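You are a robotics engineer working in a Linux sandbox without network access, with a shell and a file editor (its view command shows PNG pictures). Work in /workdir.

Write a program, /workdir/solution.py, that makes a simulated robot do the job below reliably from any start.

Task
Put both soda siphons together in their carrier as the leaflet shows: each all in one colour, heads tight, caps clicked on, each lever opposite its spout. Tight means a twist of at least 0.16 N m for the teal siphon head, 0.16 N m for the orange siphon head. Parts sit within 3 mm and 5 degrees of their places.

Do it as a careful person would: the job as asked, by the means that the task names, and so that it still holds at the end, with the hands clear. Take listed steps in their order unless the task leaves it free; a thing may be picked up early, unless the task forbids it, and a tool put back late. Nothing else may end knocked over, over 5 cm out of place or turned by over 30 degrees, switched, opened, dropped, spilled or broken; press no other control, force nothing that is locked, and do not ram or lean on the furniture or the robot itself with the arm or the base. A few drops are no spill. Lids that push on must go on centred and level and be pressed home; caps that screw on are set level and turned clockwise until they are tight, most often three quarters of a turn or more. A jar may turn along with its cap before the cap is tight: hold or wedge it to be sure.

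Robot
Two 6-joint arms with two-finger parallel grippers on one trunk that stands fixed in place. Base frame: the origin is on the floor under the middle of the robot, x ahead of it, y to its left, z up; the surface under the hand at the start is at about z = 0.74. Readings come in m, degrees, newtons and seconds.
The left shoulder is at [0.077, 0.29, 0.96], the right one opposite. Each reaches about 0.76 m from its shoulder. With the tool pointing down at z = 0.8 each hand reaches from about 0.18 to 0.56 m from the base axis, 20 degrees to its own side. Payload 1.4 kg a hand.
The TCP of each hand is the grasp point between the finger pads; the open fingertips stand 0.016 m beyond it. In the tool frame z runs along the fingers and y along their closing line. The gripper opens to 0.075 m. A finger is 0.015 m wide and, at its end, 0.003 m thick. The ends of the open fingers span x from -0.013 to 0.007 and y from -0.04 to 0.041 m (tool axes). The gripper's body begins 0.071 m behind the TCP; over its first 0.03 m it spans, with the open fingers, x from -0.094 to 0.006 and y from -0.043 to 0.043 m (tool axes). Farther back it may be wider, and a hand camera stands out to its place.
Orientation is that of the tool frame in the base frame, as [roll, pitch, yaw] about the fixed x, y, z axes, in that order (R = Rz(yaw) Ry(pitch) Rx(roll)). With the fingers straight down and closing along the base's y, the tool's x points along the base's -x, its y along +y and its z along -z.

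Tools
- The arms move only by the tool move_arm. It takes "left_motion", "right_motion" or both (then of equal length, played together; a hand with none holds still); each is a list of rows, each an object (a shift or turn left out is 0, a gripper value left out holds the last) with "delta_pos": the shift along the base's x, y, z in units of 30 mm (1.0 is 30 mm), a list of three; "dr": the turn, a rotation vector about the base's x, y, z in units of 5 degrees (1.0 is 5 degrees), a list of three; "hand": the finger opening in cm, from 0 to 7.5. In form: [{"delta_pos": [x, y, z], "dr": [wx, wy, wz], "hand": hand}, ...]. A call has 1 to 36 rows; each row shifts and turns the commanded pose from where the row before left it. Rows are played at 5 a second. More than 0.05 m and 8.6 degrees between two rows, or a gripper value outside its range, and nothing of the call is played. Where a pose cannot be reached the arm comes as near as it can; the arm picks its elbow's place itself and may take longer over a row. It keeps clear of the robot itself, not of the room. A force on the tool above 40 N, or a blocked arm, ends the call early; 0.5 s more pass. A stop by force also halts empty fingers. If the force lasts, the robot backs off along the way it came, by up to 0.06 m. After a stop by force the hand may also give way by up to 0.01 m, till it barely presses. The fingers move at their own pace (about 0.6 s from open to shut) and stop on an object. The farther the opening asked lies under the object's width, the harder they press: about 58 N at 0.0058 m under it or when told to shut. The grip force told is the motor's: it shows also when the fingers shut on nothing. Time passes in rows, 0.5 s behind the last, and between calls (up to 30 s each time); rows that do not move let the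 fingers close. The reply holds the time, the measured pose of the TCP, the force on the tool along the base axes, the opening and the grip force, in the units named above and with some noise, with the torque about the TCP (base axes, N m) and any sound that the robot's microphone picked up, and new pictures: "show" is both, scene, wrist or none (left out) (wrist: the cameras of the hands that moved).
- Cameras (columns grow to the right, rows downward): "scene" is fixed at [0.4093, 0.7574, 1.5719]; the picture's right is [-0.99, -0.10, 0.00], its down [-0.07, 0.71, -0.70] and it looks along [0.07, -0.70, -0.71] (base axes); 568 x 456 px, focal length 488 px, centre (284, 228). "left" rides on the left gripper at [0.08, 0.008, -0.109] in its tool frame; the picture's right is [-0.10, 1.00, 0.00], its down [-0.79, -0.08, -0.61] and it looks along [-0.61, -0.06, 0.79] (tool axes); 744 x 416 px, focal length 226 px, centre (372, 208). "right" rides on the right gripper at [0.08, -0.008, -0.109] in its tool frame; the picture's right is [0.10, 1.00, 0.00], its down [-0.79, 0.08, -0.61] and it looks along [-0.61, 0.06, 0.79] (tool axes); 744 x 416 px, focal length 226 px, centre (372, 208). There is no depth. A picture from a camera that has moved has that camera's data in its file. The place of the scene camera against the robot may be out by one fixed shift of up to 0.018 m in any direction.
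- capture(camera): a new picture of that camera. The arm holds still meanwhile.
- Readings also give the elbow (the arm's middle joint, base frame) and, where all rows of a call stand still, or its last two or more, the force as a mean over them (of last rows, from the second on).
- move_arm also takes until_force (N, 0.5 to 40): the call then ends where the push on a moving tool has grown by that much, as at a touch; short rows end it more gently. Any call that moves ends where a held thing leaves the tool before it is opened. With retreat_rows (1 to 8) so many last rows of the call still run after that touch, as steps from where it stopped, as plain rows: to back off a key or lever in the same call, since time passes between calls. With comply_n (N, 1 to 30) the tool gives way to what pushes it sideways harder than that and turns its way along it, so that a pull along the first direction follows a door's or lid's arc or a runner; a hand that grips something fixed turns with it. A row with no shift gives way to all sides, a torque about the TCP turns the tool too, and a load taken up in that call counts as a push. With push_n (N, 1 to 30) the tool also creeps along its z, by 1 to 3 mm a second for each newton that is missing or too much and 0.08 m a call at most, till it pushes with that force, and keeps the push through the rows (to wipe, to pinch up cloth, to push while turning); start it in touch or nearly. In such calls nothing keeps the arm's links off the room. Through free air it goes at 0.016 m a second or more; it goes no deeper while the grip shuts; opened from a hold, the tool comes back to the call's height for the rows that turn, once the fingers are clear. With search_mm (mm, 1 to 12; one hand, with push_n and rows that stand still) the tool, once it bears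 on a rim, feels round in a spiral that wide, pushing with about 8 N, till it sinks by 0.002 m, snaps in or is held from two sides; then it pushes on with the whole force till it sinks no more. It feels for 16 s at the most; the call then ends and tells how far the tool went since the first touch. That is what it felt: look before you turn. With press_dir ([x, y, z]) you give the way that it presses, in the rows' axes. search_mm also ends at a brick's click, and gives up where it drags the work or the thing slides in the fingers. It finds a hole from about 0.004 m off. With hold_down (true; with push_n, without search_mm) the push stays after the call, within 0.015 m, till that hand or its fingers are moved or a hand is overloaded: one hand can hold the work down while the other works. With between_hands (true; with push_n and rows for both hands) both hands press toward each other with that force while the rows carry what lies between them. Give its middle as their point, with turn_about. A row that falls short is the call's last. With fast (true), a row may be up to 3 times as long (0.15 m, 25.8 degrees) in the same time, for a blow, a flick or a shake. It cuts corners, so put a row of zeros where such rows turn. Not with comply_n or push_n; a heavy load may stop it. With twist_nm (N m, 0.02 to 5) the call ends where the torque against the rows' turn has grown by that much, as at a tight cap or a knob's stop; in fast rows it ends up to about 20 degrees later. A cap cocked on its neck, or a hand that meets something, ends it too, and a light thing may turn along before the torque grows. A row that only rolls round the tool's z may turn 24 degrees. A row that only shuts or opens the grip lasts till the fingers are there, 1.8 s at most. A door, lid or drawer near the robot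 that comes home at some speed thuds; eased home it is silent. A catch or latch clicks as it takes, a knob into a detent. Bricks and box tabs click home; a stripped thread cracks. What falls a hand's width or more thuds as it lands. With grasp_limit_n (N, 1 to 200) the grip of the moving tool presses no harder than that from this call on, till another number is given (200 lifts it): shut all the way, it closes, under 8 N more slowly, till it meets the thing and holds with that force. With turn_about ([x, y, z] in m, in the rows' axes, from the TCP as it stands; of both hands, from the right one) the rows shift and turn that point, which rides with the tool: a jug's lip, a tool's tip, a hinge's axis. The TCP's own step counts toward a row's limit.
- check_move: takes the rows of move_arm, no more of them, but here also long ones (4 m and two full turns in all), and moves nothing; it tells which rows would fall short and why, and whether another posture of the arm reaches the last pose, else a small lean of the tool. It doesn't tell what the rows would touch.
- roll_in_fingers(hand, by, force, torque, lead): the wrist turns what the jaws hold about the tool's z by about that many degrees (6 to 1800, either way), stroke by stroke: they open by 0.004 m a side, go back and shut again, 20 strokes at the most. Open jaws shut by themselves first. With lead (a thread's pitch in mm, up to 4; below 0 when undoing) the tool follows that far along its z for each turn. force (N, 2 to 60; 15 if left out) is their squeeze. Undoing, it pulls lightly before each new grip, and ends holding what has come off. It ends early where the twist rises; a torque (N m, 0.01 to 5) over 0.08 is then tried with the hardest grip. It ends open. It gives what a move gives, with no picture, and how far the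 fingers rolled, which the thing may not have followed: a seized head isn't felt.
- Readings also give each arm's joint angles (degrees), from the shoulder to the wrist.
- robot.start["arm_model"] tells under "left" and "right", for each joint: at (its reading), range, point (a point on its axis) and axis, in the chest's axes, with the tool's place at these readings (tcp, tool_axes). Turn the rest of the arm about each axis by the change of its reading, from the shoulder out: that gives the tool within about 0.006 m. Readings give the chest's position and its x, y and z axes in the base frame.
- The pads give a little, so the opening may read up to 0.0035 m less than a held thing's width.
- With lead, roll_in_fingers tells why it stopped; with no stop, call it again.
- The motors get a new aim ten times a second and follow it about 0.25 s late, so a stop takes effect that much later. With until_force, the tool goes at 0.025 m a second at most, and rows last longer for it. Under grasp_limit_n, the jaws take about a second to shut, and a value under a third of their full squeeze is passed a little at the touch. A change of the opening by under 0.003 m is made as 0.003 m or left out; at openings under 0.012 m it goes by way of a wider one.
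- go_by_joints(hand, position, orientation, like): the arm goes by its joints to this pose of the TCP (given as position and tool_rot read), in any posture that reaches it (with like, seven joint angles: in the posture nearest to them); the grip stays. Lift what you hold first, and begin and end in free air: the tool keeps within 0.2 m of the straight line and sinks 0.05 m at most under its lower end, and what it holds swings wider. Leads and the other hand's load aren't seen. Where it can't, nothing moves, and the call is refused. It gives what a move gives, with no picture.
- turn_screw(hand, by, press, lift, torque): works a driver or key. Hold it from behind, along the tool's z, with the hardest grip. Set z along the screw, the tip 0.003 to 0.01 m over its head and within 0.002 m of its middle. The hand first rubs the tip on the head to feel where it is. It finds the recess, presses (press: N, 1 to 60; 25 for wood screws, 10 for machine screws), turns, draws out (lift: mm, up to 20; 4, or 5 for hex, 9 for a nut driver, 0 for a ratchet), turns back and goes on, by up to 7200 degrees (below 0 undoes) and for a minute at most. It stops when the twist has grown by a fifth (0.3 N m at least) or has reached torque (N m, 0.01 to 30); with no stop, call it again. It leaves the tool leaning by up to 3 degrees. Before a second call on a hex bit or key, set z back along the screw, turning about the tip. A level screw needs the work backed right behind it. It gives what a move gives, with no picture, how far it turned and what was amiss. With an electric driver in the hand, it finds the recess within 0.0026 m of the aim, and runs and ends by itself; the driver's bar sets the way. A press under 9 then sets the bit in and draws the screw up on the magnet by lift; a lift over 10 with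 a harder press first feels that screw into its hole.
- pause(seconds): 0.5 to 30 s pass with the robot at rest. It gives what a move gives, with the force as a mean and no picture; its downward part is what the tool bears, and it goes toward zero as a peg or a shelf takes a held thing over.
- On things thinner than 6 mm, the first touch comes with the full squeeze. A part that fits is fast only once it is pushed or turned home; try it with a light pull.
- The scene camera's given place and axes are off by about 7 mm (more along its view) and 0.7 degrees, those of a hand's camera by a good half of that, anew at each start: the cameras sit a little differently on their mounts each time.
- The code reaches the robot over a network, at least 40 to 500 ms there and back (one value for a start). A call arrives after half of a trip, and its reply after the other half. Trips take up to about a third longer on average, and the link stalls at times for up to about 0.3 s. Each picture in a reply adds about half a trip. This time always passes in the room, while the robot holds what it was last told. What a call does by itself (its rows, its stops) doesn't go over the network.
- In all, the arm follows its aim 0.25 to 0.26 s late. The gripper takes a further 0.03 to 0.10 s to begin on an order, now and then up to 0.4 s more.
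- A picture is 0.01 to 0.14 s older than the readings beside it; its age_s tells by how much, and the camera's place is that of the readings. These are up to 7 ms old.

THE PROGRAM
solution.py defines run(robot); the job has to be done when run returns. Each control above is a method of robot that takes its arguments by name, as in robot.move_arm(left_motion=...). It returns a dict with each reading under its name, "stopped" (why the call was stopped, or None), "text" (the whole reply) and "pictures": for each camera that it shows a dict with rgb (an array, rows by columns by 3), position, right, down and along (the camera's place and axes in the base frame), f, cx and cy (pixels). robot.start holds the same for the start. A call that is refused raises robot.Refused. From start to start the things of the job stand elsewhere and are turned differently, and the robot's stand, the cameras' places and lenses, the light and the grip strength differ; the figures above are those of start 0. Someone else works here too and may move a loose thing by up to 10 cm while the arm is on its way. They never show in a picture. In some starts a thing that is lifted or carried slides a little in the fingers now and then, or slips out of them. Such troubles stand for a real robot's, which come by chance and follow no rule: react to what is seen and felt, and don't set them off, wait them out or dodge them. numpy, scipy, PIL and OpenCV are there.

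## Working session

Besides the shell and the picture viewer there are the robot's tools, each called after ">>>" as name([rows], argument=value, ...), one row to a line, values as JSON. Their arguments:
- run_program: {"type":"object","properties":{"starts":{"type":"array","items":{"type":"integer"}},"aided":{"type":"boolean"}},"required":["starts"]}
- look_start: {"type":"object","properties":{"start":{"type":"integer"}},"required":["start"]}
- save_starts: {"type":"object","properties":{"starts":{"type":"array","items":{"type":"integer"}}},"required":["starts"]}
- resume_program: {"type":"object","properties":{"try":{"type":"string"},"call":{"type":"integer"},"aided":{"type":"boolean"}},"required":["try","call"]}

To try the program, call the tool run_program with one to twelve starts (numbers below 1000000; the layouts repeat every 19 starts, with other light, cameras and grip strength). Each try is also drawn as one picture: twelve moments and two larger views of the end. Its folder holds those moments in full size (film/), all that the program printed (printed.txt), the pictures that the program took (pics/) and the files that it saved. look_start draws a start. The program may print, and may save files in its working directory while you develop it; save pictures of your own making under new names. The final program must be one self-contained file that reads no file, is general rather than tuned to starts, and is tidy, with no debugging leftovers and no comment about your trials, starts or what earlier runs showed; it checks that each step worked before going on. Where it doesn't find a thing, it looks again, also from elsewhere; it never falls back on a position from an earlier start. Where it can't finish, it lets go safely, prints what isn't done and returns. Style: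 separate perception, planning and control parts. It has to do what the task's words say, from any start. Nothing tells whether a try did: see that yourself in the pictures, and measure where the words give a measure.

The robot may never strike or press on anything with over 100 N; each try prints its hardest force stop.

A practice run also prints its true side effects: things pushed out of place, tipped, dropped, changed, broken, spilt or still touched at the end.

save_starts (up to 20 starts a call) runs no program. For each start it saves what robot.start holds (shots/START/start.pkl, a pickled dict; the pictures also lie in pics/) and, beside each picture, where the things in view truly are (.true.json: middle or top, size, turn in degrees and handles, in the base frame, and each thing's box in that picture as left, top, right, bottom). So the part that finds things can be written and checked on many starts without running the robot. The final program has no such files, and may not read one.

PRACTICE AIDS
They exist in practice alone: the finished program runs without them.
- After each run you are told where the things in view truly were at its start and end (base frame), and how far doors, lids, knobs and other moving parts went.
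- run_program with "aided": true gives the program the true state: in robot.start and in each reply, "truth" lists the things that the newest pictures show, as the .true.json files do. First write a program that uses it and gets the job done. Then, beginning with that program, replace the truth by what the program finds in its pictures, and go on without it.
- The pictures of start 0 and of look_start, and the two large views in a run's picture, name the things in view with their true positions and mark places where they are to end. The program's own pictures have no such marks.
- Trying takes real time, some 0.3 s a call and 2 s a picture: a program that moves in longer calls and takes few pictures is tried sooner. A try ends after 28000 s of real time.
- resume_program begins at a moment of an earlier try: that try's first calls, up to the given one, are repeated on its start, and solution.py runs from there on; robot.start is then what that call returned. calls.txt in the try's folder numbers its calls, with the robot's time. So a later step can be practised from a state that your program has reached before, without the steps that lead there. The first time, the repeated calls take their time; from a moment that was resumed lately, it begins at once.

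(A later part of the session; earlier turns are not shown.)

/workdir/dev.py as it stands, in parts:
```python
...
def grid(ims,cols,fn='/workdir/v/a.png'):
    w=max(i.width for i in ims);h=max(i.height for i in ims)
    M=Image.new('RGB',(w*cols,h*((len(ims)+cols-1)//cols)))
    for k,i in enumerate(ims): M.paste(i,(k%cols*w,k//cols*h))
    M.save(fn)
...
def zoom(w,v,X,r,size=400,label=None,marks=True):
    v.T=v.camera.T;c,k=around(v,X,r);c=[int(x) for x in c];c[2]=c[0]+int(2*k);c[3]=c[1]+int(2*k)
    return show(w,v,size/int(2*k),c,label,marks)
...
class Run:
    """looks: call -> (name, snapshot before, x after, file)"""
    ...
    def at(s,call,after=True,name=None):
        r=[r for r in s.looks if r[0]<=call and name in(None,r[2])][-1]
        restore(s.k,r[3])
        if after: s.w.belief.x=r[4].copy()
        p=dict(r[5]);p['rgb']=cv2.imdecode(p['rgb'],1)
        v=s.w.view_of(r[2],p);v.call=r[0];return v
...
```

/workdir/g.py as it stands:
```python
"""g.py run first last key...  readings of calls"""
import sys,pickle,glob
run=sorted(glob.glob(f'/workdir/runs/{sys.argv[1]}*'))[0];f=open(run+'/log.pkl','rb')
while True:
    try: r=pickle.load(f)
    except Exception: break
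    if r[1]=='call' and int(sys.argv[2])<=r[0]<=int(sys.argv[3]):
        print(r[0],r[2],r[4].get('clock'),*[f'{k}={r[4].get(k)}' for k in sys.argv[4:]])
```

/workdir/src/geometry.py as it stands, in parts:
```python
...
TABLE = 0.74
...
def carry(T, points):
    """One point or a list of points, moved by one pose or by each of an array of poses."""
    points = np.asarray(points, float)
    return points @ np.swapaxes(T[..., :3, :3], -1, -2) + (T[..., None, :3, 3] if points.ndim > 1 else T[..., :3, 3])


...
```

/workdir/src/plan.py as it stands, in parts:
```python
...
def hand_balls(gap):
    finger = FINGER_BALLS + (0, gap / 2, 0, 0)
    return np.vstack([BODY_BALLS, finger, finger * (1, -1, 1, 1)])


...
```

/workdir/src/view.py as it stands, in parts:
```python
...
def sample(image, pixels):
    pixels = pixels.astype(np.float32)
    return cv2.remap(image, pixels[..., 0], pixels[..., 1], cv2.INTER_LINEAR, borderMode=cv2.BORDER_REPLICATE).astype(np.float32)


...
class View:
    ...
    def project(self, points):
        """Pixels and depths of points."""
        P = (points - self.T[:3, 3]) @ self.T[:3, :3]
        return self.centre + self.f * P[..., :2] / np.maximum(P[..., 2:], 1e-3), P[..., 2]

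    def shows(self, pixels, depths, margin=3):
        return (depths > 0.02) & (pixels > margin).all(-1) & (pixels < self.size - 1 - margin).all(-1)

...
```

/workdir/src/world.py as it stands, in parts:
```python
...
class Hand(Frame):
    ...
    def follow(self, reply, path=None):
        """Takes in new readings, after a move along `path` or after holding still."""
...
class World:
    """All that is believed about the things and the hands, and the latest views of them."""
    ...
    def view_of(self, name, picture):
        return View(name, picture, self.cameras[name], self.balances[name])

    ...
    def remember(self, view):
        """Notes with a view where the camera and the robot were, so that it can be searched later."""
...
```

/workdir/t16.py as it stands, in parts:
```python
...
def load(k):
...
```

>>> run_program(starts=[1,2,6])

```text
start 1: the program ran to its end; ended at 50 s after 25 calls; force stops 1, the hardest at 40 N; side effects: none; picture: runs/025_start1/film.png
truly, at the start (base frame, m): teal siphon bottle middle [0.526, 0.494, 0.817], turned 115.0 degrees; rubber neck seal middle [0.458, 0.333, 0.747], turned -131.0 degrees; dip tube middle [0.599, -0.089, 0.819], turned -98.0 degrees; brass valve pin middle [0.387, -0.023, 0.756], turned -84.0 degrees; orange siphon bottle middle [0.337, 0.138, 0.817], turned -58.0 degrees; rubber neck seal middle [0.405, 0.263, 0.747], turned 148.0 degrees; dip tube middle [0.59, -0.152, 0.819], turned -98.0 degrees; brass valve pin middle [0.498, 0.24, 0.756], turned -63.0 degrees; teal siphon head middle [0.481, 0.023, 0.756], turned 12.0 degrees; teal lever cap middle [0.482, 0.118, 0.754], turned -131.0 degrees; orange siphon head middle [0.283, -0.196, 0.756], turned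 -145.0 degrees; orange lever cap middle [0.413, -0.091, 0.754], turned 161.0 degrees; siphon carrier middle [0.6, 0.17, 0.762], turned -90.0 degrees
truly, at the end (base frame, m): teal siphon bottle middle [0.526, 0.494, 0.817], turned 115.0 degrees; rubber neck seal middle [0.458, 0.333, 0.747], turned -131.0 degrees; dip tube middle [0.599, -0.089, 0.819], turned -98.0 degrees; brass valve pin middle [0.387, -0.023, 0.756], turned -84.0 degrees; orange siphon bottle middle [0.337, 0.138, 0.817], turned -58.0 degrees; rubber neck seal middle [0.405, 0.263, 0.747], turned 148.0 degrees; dip tube middle [0.59, -0.152, 0.819], turned -98.0 degrees; brass valve pin middle [0.498, 0.24, 0.756], turned -63.0 degrees; teal siphon head middle [0.481, 0.023, 0.756], turned 12.0 degrees; teal lever cap middle [0.482, 0.118, 0.754], turned -131.0 degrees; orange siphon head middle [0.283, -0.196, 0.756], turned -145.0 degrees; orange lever cap middle [0.413, -0.091, 0.754], turned 161.0 degrees; tube stand middle [0.594, -0.121, 0.769], turned -98.0 degrees
reply['stopped'])
<run_path>.Setback: stopped in row 14 (right hand): the force on the tool passed its limit at 40 N (the readings are from after the stop); the commanded pose is now the measured one

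0: 25 calls, 50 s, real 81 s, cpu 11 s, 335 MB

start 2: the program ran to its end; ended at 145 s after 80 calls; force stops 0; side effects: none; picture: runs/025_start2/film.png
truly, at the start (base frame, m): teal siphon bottle middle [0.41, 0.137, 0.817], turned 29.0 degrees; rubber neck seal middle [0.279, -0.048, 0.747], turned 179.0 degrees; dip tube middle [0.438, -0.241, 0.819], turned -94.0 degrees; brass valve pin middle [0.566, -0.286, 0.756], turned -85.0 degrees; orange siphon bottle middle [0.628, 0.259, 0.817], turned 171.0 degrees; rubber neck seal middle [0.255, 0.195, 0.747], turned -103.0 degrees; dip tube middle [0.433, -0.305, 0.819], turned -94.0 degrees; brass valve pin middle [0.611, -0.312, 0.756], turned -25.0 degrees; teal siphon head middle [0.438, -0.394, 0.756], turned 9.0 degrees; teal lever cap middle [0.336, -0.254, 0.754], turned 14.0 degrees; orange siphon head middle [0.301, -0.406, 0.756], turned -91.0 degrees; orange lever cap middle [0.469, -0.488, 0.754], turned -168.0 degrees; tube stand middle [0.435, -0.273, 0.769], turned -94.0 degrees; siphon carrier middle [0.55, -0.08, 0.762], turned -90.0 degrees
truly, at the end (base frame, m): teal siphon bottle middle [0.41, 0.137, 0.817], turned 29.0 degrees; rubber neck seal middle [0.279, -0.048, 0.747], turned 179.0 degrees; dip tube middle [0.438, -0.241, 0.819], turned -94.0 degrees; brass valve pin middle [0.566, -0.286, 0.756], turned -85.0 degrees; orange siphon bottle middle [0.628, 0.259, 0.817], turned 171.0 degrees; rubber neck seal middle [0.255, 0.195, 0.747], turned -103.0 degrees; dip tube middle [0.433, -0.305, 0.819], turned -94.0 degrees; brass valve pin middle [0.611, -0.312, 0.756], turned -25.0 degrees; teal siphon head middle [0.438, -0.394, 0.756], turned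 9.0 degrees; teal lever cap middle [0.336, -0.254, 0.754], turned 14.0 degrees; orange siphon head middle [0.301, -0.406, 0.756], turned -91.0 degrees; orange lever cap middle [0.469, -0.488, 0.754], turned -168.0 degrees; tube stand middle [0.435, -0.273, 0.769], turned -94.0 degrees
0: 80 calls, 145 s, real 223 s, cpu 14 s, 345 MB

start 6: the program ran to its end; ended at 101 s after 64 calls; force stops 0; side effects: none; picture: runs/025_start6/film.png
truly, at the start (base frame, m): teal siphon bottle middle [0.504, 0.135, 0.817], turned 48.0 degrees; rubber neck seal middle [0.331, 0.07, 0.747], turned -35.0 degrees; dip tube middle [0.389, -0.304, 0.819], turned -94.0 degrees; brass valve pin middle [0.355, -0.167, 0.756], turned 117.0 degrees; orange siphon bottle middle [0.279, 0.155, 0.817], turned 113.0 degrees; rubber neck seal middle [0.413, -0.18, 0.747], turned 92.0 degrees; dip tube middle [0.385, -0.368, 0.819], turned -94.0 degrees; brass valve pin middle [0.464, -0.329, 0.756], turned 170.0 degrees; teal siphon head middle [0.281, -0.544, 0.756], turned 134.0 degrees; teal lever cap middle [0.533, -0.309, 0.754], turned -82.0 degrees; orange siphon head middle [0.477, -0.559, 0.756], turned 17.0 degrees; orange lever cap middle [0.624, -0.395, 0.754], turned 172.0 degrees; tube stand middle [0.387, -0.336, 0.769], turned -94.0 degrees; siphon carrier middle [0.5, -0.13, 0.762], turned -90.0 degrees
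truly, at the end (base frame, m): teal siphon bottle middle [0.504, 0.135, 0.817], turned 48.0 degrees; rubber neck seal middle [0.331, 0.07, 0.747], turned -35.0 degrees; brass valve pin middle [0.355, -0.167, 0.756], turned 117.0 degrees; orange siphon bottle middle [0.279, 0.155, 0.817], turned 113.0 degrees; rubber neck seal middle [0.413, -0.18, 0.747], turned 92.0 degrees; teal siphon head middle [0.281, -0.544, 0.756], turned 134.0 degrees; teal lever cap middle [0.533, -0.309, 0.754], turned -82.0 degrees; orange siphon head middle [0.477, -0.559, 0.756], turned 17.0 degrees; orange lever cap middle [0.624, -0.395, 0.754], turned 172.0 degrees; tube stand middle [0.387, -0.336, 0.769], turned -94.0 degrees; siphon carrier middle [0.5, -0.13, 0.762], turned -90.0 degrees; soda siphon leaflet middle [0.76, -0.099, 0.873], turned -70.0 degrees
0: 64 calls, 101 s, real 158 s, cpu 12 s, 339 MB
```

```bash
cd /workdir; grep -h -E "BEGIN|END" runs/025*/log.txt; sed -n '20,34p' ps.log; cut -c1-260 runs/025_start1/log.txt | tail -32; grep -h -E " Z |spot|stop|FOUND" runs/025_start{2,6}/log.txt | cut -c1-330
```

```text
   0    0.0 BEGIN 19:57:58
  25   50.3 END 19:59:19
   0    0.0 BEGIN 19:57:59
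  80  145.0 END 20:01:41
   0    0.0 BEGIN 19:57:58
  64  100.6 END 20:00:36
19:57:05
19:57:10
19:57:15
19:57:20
19:57:25
19:57:30
19:57:35
  22   38.7 spot (np.float64(0.31337175091526204), np.float64(0.6300000000000001), np.float64(-0.65), -0.5506755509122512)
  23   48.2   TEXT ['stopped in row 14 (right hand): the force on the tool passed its limit at 40 N (the readings are from after the stop); the commanded pose is now the measured one']
  25   50.3 Traceback (most recent call last):
  File "solution.py", line 2396, in run
    if DEV.get('script'): exec(open('/workdir/' + DEV['script']).read(), globals()); script(k or Assembler(robot))
                                                                                     ~~~~~~^^^^^^^^^^^^^^^^^^^^^^^
  File "<string>", line 15, in script
  File "solution.py", line 1785, in hover
    if not self.travel(hand, hand.readings_for(shift(z=[rise, 0]) @ tool), gap):
           ~~~~~~~~~~~^^^^^^^^^^^^^^^^^^^^^^^^^^^^^^^^^^^^^^^^^^^^^^^^^^^^^^^^^
  File "solution.py", line 1666, in travel
    return not crowded and self.go(hand, postures[0], gap) or self.park(other) and self.go(hand, postures[0], gap)
                           ~~~~~~~^^^^^^^^^^^^^^^^^^^^^^^^
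  File "solution.py", line 1654, in go
    self.arms[hand].follow_route(route, gap)
    ~~~~~~~~~~~~~~~~~~~~~~~~~~~~^^^^^^^^^^^^
  File "solution.py", line 1585, in follow_route
    self.run(np.array(path[1:]), gap)
    ~~~~~~~~^^^^^^^^^^^^^^^^^^^^^^^^^
  File "solution.py", line 2323, in run_
    q0 = a.hand.reading; leads = a.leads.copy(); _run(a, path, *x, **k)
                                                 ~~~~^^^^^^^^^^^^^^^^^^
  File "solution.py", line 1555, in run
    self.send([*commands, commands[-1], commands[-1], np.where(way != 0, path[-1], self.hand.reading) + self.slack], path, gap)
    ~~~~~~~~~^^^^^^^^^^^^^^^^^^^^^^^^^^^^^^^^^^^^^^^^^^^^^^^^^^^^^^^^^^^^^^^^^^^^^^^^^^^^^^^^^^^^^^^^^^^^^^^^^^^^^^^^^^^^^^^^^^
  File "solution.py", line 1533, in send
    reply = self.play(rows, path)
  File "solution.py", line 1519, in play
    raise Setback(reply['stopped'])
<run_path>.Setback: stopped in row 14 (right hand): the force on the tool passed its limit at 40 N (the readings are from after the stop); the commanded pose is now the measured one

  25   50.3 END 19:59:19
  38   83.5 FOUND pleaflet[ 0.787 -0.084] wcarrier[ 0.555 -0.08 ] tbottle[0.414 0.137] obottle[0.632 0.26 ] bstand[ 0.442 -0.274] wtube[ 0.444 -0.242] wtube[ 0.44  -0.306] thead[ 0.444 -0.395] ohead[ 0.308 -0.407] tcap?? ocap[ 0.476 -0.49 ] rseal[0.258 0.195] rseal[ 0.284 -0.049] bpin[ 0.573 -0.287] bpin[ 0.619 -0.312]
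  38   83.5 spot (np.float64(0.05192790193507419), np.float64(0.45), np.float64(-0.65), -0.7313966630214801)
  42   93.1 Z 66 65 tcp 62.5 lean 65.6 cam 34.8 [-1.5, 1.2, 0.9] [0.02, 0.0, 0.01]
  44   96.0 Z 66 59 tcp 56.2 lean 65.5 cam 28.7 [-0.9, 0.9, -0.4] [0.01, 0.01, -0.01]
  46   98.8 Z 66 53 tcp 54.5 lean 66.2 cam 25.6 [0.2, -1.1, 1.5] [0.05, 0.01, -0.03]
  48  101.7 Z 66 47 tcp 47.9 lean 65.9 cam 19.5 [-1.0, 2.2, 3.8] [0.41, 0.48, -0.03]
  50  104.5 Z 66 41 tcp 46.4 lean 65.8 cam 18.2 [-4.1, 3.8, 8.8] [1.19, 1.35, -0.04]
  52  107.5 Z 66 35 tcp 45.2 lean 65.6 cam 17.5 [-5.2, 5.8, 15.1] [1.84, 2.03, -0.02]
  54  110.6 Z 66 29 tcp 44.2 lean 65.5 cam 16.7 [-7.6, 7.2, 20.5] [2.52, 2.81, -0.07]
  61  119.0 Z 56 65 tcp 64.6 lean 55.7 cam 58.8 [-1.0, 1.9, -0.3] [0.03, -0.01, 0.0]
  63  121.9 Z 56 59 tcp 61.2 lean 56.2 cam 54.1 [-1.8, 1.4, -0.5] [-0.01, -0.02, -0.03]
  65  124.7 Z 56 53 tcp 54.3 lean 56.1 cam 47.5 [0.1, 0.6, 0.2] [0.05, -0.01, -0.01]
  67  127.5 Z 56 47 tcp 47.0 lean 55.9 cam 40.7 [-0.7, 1.6, -0.8] [0.0, -0.03, -0.02]
  69  130.3 Z 56 41 tcp 41.7 lean 56.0 cam 35.2 [-0.2, 0.1, 0.6] [0.0, 0.02, 0.0]
  71  133.2 Z 56 35 tcp 35.9 lean 55.9 cam 29.5 [-0.7, 2.1, 0.2] [0.01, 0.0, -0.02]
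  73  136.0 Z 56 29 tcp 28.5 lean 55.9 cam 22.3 [-0.5, 0.8, 0.4] [0.0, 0.02, 0.01]
  75  138.9 Z 56 23 tcp 21.9 lean 55.8 cam 15.9 [-0.9, 1.3, -0.3] [0.03, 0.03, -0.01]
  77  141.8 Z 56 17 tcp 20.0 lean 56.0 cam 13.3 [-0.5, 1.8, 4.0] [0.39, 0.47, -0.04]
  22   37.1 FOUND pleaflet[ 0.742 -0.099] wcarrier[ 0.497 -0.119] tbottle[0.496 0.147] obottle[0.27  0.164] bstand[ 0.387 -0.328] wtube[ 0.389 -0.296] wtube[ 0.385 -0.36 ] thead[ 0.284 -0.54 ] ohead[ 0.481 -0.551] tcap[ 0.533 -0.298] ocap[ 0.626 -0.382] rseal[ 0.41  -0.171] rseal[0.324 0.079] bpin[ 0.464 -0.319] bpin[ 0.352 -0.1
  22   37.1 spot (np.float64(0.0385418476188176), np.float64(0.6500000000000001), np.float64(-0.5099999999999999), -0.3419498269777099)
  26   51.8 Z 66 65 tcp 66.1 lean 65.9 cam 38.0 [-1.4, 0.3, 1.2] [0.01, 0.05, 0.03]
  28   54.4 Z 66 59 tcp 63.1 lean 66.4 cam 33.7 [-0.4, -0.4, 0.7] [0.04, 0.06, 0.0]
  30   57.0 Z 66 53 tcp 53.6 lean 66.2 cam 24.6 [1.0, -0.4, -0.2] [0.04, 0.02, 0.02]
  32   59.7 Z 66 47 tcp 48.1 lean 66.2 cam 19.2 [-0.6, 1.2, 1.0] [0.03, 0.0, 0.01]
  34   62.3 Z 66 41 tcp 48.2 lean 66.4 cam 18.8 [-1.7, 0.8, 3.3] [0.16, 0.48, 0.02]
  36   65.1 Z 66 35 tcp 46.9 lean 66.4 cam 17.6 [-5.2, 1.4, 7.9] [0.47, 1.27, 0.03]
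  38   68.0 Z 66 29 tcp 48.0 lean 66.9 cam 17.5 [-4.7, 2.4, 9.1] [0.57, 1.64, 0.03]
  45   76.1 Z 56 65 tcp 66.8 lean 56.1 cam 60.4 [-2.7, 1.9, 0.2] [0.0, -0.02, 0.03]
  47   78.8 Z 56 59 tcp 59.8 lean 55.9 cam 53.9 [-0.7, 0.2, 0.1] [0.02, 0.03, 0.04]
  49   81.4 Z 56 53 tcp 59.3 lean 56.9 cam 51.0 [-0.1, 0.4, 1.0] [-0.03, -0.03, 0.01]
  51   84.2 Z 56 47 tcp 53.1 lean 57.2 cam 44.2 [-0.4, -0.3, 0.9] [-0.01, -0.01, 0.04]
  53   87.0 Z 56 41 tcp 45.9 lean 56.5 cam 38.5 [1.4, 0.1, 0.6] [0.01, 0.03, 0.0]
  55   89.7 Z 56 35 tcp 38.7 lean 56.6 cam 31.2 [-2.6, 0.7, 0.9] [-0.02, -0.01, 0.01]
  57   92.3 Z 56 29 tcp 30.1 lean 56.4 cam 23.0 [0.2, 0.9, 0.5] [-0.04, 0.05, 0.03]
  59   94.9 Z 56 23 tcp 22.3 lean 55.6 cam 16.9 [0.8, 0.5, 0.2] [0.0, 0.03, -0.01]
  61   97.6 Z 56 17 tcp 19.8 lean 56.0 cam 13.6 [-1.2, 0.9, 0.8] [0.01, 0.02, -0.05]
```

```bash
cd /workdir && ls runs/025_start1/film | head -20; python3 - <<'EOF'
from PIL import Image
import glob
ims=[Image.open(f'shots/{k}/pics/000_scene.png').convert('RGB').resize((426,342)) for k in (0,1,2,8,14)]
f=sorted(glob.glob('runs/025_start1/film/*.png'));ims.append(Image.open(f[-1]).convert('RGB').resize((426,342)))
M=Image.new('RGB',(426*3,684))
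for i,m in enumerate(ims): M.paste(m,(i%3*426,i//3*342))
M.save('v/a.png')
import json
for k in range(19):
    j=json.load(open(f'shots/{k}/pics/000_scene.json'))
    T={}
    for n in('scene','left','right'):
        for t in json.load(open(f'shots/{k}/pics/000_{n}.true.json'))['things']: T[t['name'],tuple(t['centre'])]=t
    ys=[c[1] for n,c in T if 'leaf' not in n];xs=[c[0] for n,c in T if 'leaf' not in n]
    print(k,j['position'],'carrier',[c[:2] for n,c in T if 'carrier' in n],'y',min(ys),max(ys),'x',min(xs),max(xs))
EOF
grep -E "FOUND|run|park" runs/025_start1/log.txt | cut -c1-200 | tail -5; grep -i "find teal cap" runs/025_start2/log.txt
```

```text
00_0s.png
01_1s.png
02_9s.png
03_9s.png
04_16s.png
05_22s.png
06_30s.png
07_39s.png
08_39s.png
09_39s.png
10_48s.png
11_50s.png
0 [0.4093, 0.7574, 1.5719] carrier [(0.55, 0.02)] y -0.354 0.403 x 0.41 0.687
1 [0.5578, 0.8716, 1.4857] carrier [(0.6, 0.17)] y -0.196 0.494 x 0.283 0.6
2 [0.0286, 0.7083, 1.0997] carrier [(0.55, -0.08)] y -0.488 0.259 x 0.255 0.628
3 [0.3824, 0.7922, 1.5584] carrier [(0.6, 0.07)] y -0.296 0.448 x 0.377 0.778
4 [-0.1321, 0.2694, 1.6159] carrier [(0.55, -0.03)] y -0.535 0.248 x 0.281 0.597
5 [0.356, -0.2382, 1.7485] carrier [(0.6, 0.07)] y -0.327 0.335 x 0.321 0.644
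6 [0.1026, -0.5796, 2.0633] carrier [(0.5, -0.13)] y -0.559 0.155 x 0.279 0.624
7 [0.3201, 0.6961, 1.4234] carrier [(0.55, -0.08)] y -0.464 0.285 x 0.287 0.661
8 [0.3858, 0.8521, 1.9288] carrier [(0.6, 0.17)] y -0.34 0.414 x 0.427 0.646
9 [0.3132, 0.6966, 1.4788] carrier [(0.6, 0.07)] y -0.38 0.413 x 0.319 0.614
10 [0.2079, -0.6123, 1.5998] carrier [(0.6, -0.08)] y -0.489 0.268 x 0.405 0.765
11 [-0.005, 0.7249, 1.2637] carrier [(0.5, -0.08)] y -0.624 0.341 x 0.261 0.539
12 [0.4889, 0.889, 1.5534] carrier [(0.6, 0.07)] y -0.345 0.554 x 0.305 0.715
13 [0.4137, 0.7379, 1.4121] carrier [(0.6, -0.03)] y -0.386 0.371 x 0.336 0.735
14 [0.2903, -0.3788, 1.8408] carrier [(0.6, -0.13)] y -0.607 0.267 x 0.318 0.761
15 [0.4193, 0.8401, 1.8452] carrier [] y -0.511 0.298 x 0.333 0.702
16 [0.3796, 0.816, 1.4089] carrier [(0.6, 0.02)] y -0.381 0.421 x 0.305 0.64
17 [0.0893, 0.6768, 1.0557] carrier [(0.5, -0.08)] y -0.48 0.207 x 0.254 0.537
18 [0.0246, 0.4886, 1.9182] carrier [(0.6, -0.13)] y -0.662 0.198 x 0.391 0.713
    self.run(np.array(path[1:]), gap)
  File "solution.py", line 2323, in run_
    q0 = a.hand.reading; leads = a.leads.copy(); _run(a, path, *x, **k)
  File "solution.py", line 1555, in run
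<run_path>.Setback: stopped in row 14 (right hand): the force on the tool passed its limit at 40 N (the readings are from after the stop); the commanded pose is now the measured one
  22   39.9   find teal cap 0.21 [ 0.34 -0.27  0.74]
  24   48.8   find teal cap 0.22 [ 0.35 -0.27  0.74]
  26   52.1   find teal cap 0.18 [ 0.35 -0.27  0.74]
  28   56.0   find teal cap 0.23 [ 0.35 -0.27  0.74]
  31   63.7   find teal cap 0.18 [ 0.35 -0.27  0.74]
  33   68.0   find teal cap 0.18 [ 0.35 -0.27  0.74]
  35   73.2   find teal cap 0.18 [ 0.35 -0.27  0.74]
  37   76.8   find teal cap -1.00 None
```

View /workdir/v/a.png

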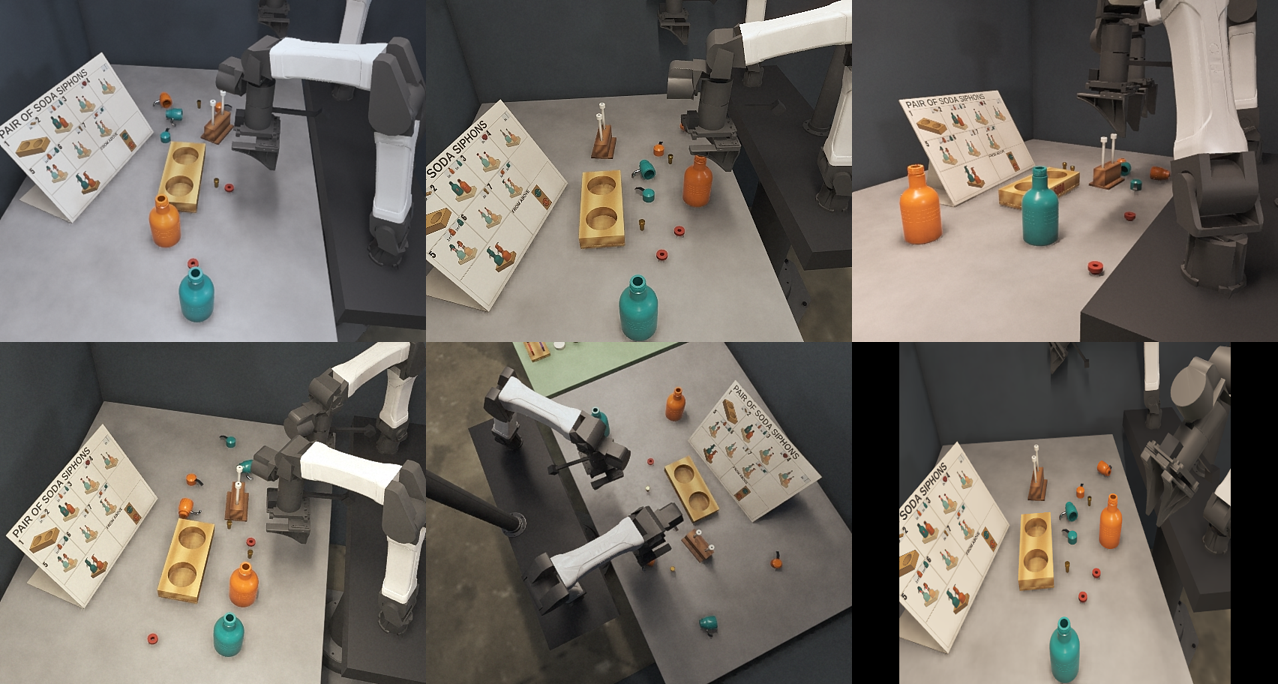

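```bash
cd /workdir && cat > t17.py <<'EOF'
exec(open('/workdir/dev.py').read())
ims=[]
xs,ys=np.arange(1.15,0.05,-0.008),np.arange(1.1,-1.1,-0.008)
G=np.stack(np.broadcast_arrays(xs[:,None],ys[None,:],TABLE),-1)
for k in range(19):
    st=pickle.load(open(f'shots/{k}/start.pkl','rb'));w=World(st);V=[w.view_of(n,st['pictures'][n]) for n in ('scene','right')]
    for v in V: w.remember(v)
    img=np.zeros(G.shape,np.uint8)
    for v in V:
        u,z=v.project(G);ok=v.shows(u,z)&(sample(v.robot_cover,u)==0);img[ok]=sample(v.rgb,u)[ok]
    Y=np.arange(-0.95,-0.4,0.004);X=np.arange(0.26,0.85,0.02);sc=np.zeros(len(Y));n=np.zeros(len(Y))
    for v in V:
        L=[];ok=True
        for d in (0.012,-0.012):
            u,z=v.project(np.stack(np.broadcast_arrays(X[None],Y[:,None]+d,TABLE),-1));ok=ok&v.shows(u,z)&(sample(v.robot_cover,u)==0);L.append(sample(v.rgb,u).mean(-1))
        sc+=(ok*np.clip((L[0]-L[1])/(L[0]+1),-0.4,0.4)).sum(1)
    print(k,f'{Y[sc.argmax()]:.3f} {sc.max():.1f} second {sc[abs(Y-Y[sc.argmax()])>0.08].max():.1f}',st['right_position'],st['left_position'],st['chest position'])
    im=Image.fromarray(img);d=ImageDraw.Draw(im);d.text((2,2),str(k),fill=(255,255,0))
    for y in (0.5,0,-0.5): d.line([((1.1-y)/0.008,0),((1.1-y)/0.008,140)],fill=(0,255,0))
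    d.line([(0,(1.15-.2)/0.008),(275,(1.15-.2)/0.008)],fill=(0,255,0))
    ims.append(im)
grid(ims,5)
EOF
python3 t17.py
```

```text
0 -0.666 7.0 second 3.1 [0.2685, -0.46, 0.9936] [0.3083, 0.1214, 0.9754] [-0.0001, -0.0, 0.9602]
1 -0.450 20.0 second 0.1 [0.2927, -0.411, 0.9938] [0.3127, 0.2429, 0.9739] [-0.0001, -0.0, 0.96]
2 -0.834 7.3 second 7.3 [0.3195, -0.2723, 0.9741] [0.2722, 0.0223, 0.9765] [-0.0001, 0.0001, 0.96]
3 -0.610 7.3 second 1.1 [0.2956, -0.4016, 0.9704] [0.3216, 0.2319, 0.9735] [-0.0001, 0.0, 0.96]
4 -0.706 15.6 second 1.0 [0.3296, -0.2163, 0.9742] [0.2921, 0.4101, 0.9725] [-0.0001, 0.0, 0.9599]
5 -0.574 3.2 second 0.9 [0.3012, -0.1386, 0.9742] [0.2601, 0.4648, 1.0256] [0.0, 0.0, 0.96]
6 -0.742 20.9 second 3.8 [0.2951, -0.2621, 1.0055] [0.2705, 0.0293, 0.9773] [-0.0, -0.0001, 0.9601]
7 -0.778 7.9 second 2.0 [0.2141, -0.5122, 0.9721] [0.269, 0.0499, 0.976] [0.0, 0.0001, 0.96]
8 -0.494 14.9 second 0.4 [0.262, -0.0771, 0.9739] [0.3015, 0.1395, 0.975] [-0.0, 0.0001, 0.96]
9 -0.530 9.5 second 1.2 [0.267, -0.4545, 1.0118] [0.2524, 0.097, 1.0073] [-0.0, 0.0002, 0.96]
10 -0.670 11.7 second 1.9 [0.2901, -0.1647, 1.0271] [0.2626, 0.0782, 0.974] [-0.0003, -0.0001, 0.9601]
11 -0.722 10.8 second 2.1 [0.3221, -0.2722, 0.9744] [0.271, 0.0318, 0.9763] [-0.0001, 0.0, 0.9601]
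12 -0.566 14.0 second 1.3 [0.2638, -0.4566, 0.973] [0.2891, 0.1662, 1.0156] [0.0, -0.0001, 0.9601]
13 -0.718 11.8 second 2.2 [0.2222, -0.5047, 0.9727] [0.2613, 0.0721, 0.9767] [0.0, 0.0001, 0.9599]
14 -0.770 17.6 second 2.4 [0.2894, -0.2697, 0.9743] [0.2702, -0.0018, 0.9763] [0.0, -0.0001, 0.96]
15 -0.762 15.9 second 3.1 [0.2168, -0.5093, 0.9716] [0.2664, 0.0624, 0.9984] [-0.0001, 0.0001, 0.9599]
16 -0.570 10.2 second 8.6 [0.2912, -0.1608, 0.9946] [0.3039, 0.1327, 0.975] [-0.0001, 0.0, 0.96]
17 -0.814 8.7 second 5.6 [0.284, -0.1745, 1.005] [0.265, 0.0553, 0.9753] [-0.0001, 0.0002, 0.9602]
18 -0.790 7.1 second 2.6 [0.2337, -0.4958, 0.9729] [0.316, 0.1075, 0.9748] [-0.0001, -0.0, 0.9602]
```

View /workdir/v/a.png

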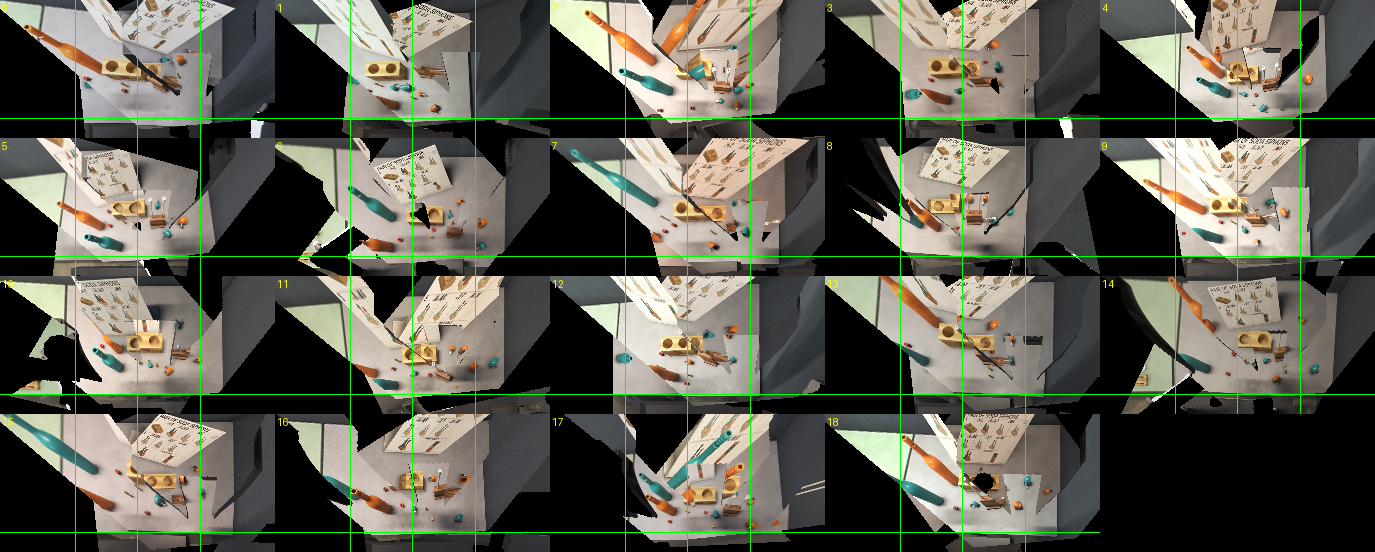

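```bash
cd /workdir && python3 g.py 025_start1 23 23 right_position right_tool_rot right_wrist_force right_wrist_torque right_elbow && cat > t18.py <<'EOF'
exec(open('/workdir/dev.py').read())
r=Run('025_start1');v=r.at(22);w=r.w;h=w.hands['right']
print('parked',h.T[:3,3],'min y',min(carry(h.T,hand_balls(0.075)[:,:3])[:,1]))
h.follow(r.calls[23][4]);print('stop',h.T[:3,3],min(carry(h.T,hand_balls(0.02)[:,:3])[:,1]),w.carrier.T[:3,3])
r=Run('025_start2');ims=[]
v=r.at(23,name='scene');w=r.w
print([ (l[0],l[2]) for l in r.looks])
for c in (15,17,19,24,26,28):
    v=r.at(c);ims.append(zoom(r.w,v,np.array([0.35,-0.265,0.755]),0.05,300,f'{v.call} {v.name}'))
r=Run('025_start6');print([ (l[0],l[2]) for l in r.looks][-5:])
for c in (39,62):
    v=r.at(c,name='scene');h=r.w.hands['right'];ims.append(zoom(r.w,v,h.camera.T[:3,3],0.09,300,marks=False))
r=Run('025_start2')
for c in (55,78):
    v=r.at(c,name='scene');h=r.w.hands['right'];ims.append(zoom(r.w,v,h.camera.T[:3,3],0.09,300,marks=False))
grid(ims,5)
EOF
python3 t18.py
```

```text
23 move_arm 48.2 right_position=[0.5015, -0.4516, 1.0142] right_tool_rot=[174.2, 44.4, 164.2] right_wrist_force=[1.8, 0.5, -0.4] right_wrist_torque=[-0.11, 0.01, 0.01] right_elbow=[0.1348, -0.3298, 1.2168]
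parked [ 0.32 -0.43  1.09] min y -0.49006355250788186
stop [ 0.5  -0.46  1.02] -0.5155627546113168 [0.61 0.17 0.74]
[(1, 'scene'), (2, 'left'), (3, 'right'), (5, 'left'), (7, 'left'), (9, 'left'), (11, 'left'), (14, 'right'), (16, 'right'), (18, 'right'), (20, 'right'), (22, 'scene'), (24, 'left'), (26, 'left'), (28, 'left'), (31, 'right'), (33, 'right'), (35, 'right'), (37, 'right'), (40, 'right'), (55, 'scene'), (56, 'right'), (59, 'right'), (78, 'scene'), (79, 'right')]Traceback (most recent call last):
  File "/workdir/t18.py", line 9, in <module>
    v=r.at(c);ims.append(zoom(r.w,v,np.array([0.35,-0.265,0.755]),0.05,300,f'{v.call} {v.name}'))
                         ~~~~^^^^^^^^^^^^^^^^^^^^^^^^^^^^^^^^^^^^^^^^^^^^^^^^^^^^^^^^^^^^^^^^^^^
  File "<string>", line 52, in zoom
  File "<string>", line 49, in show
  File "<string>", line 11, in draw
    raise ValueError(msg)
ValueError: Coordinate 'right' is less than 'left'
```

View /workdir/v/a.png

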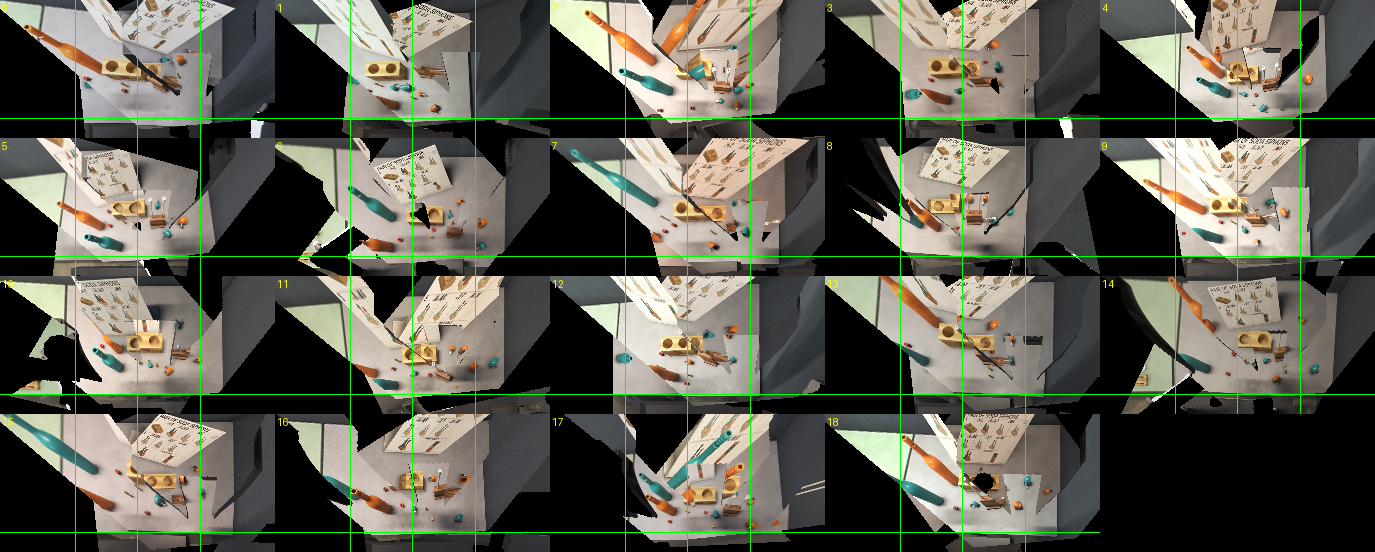

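```bash
cd /workdir && sed -i 's/(15,17,19,24,26,28)/(14,16,18,20,22,35)/' t18.py && python3 t18.py | tail -1
```

```text
[(39, 'scene'), (40, 'right'), (43, 'right'), (62, 'scene'), (63, 'right')]
```

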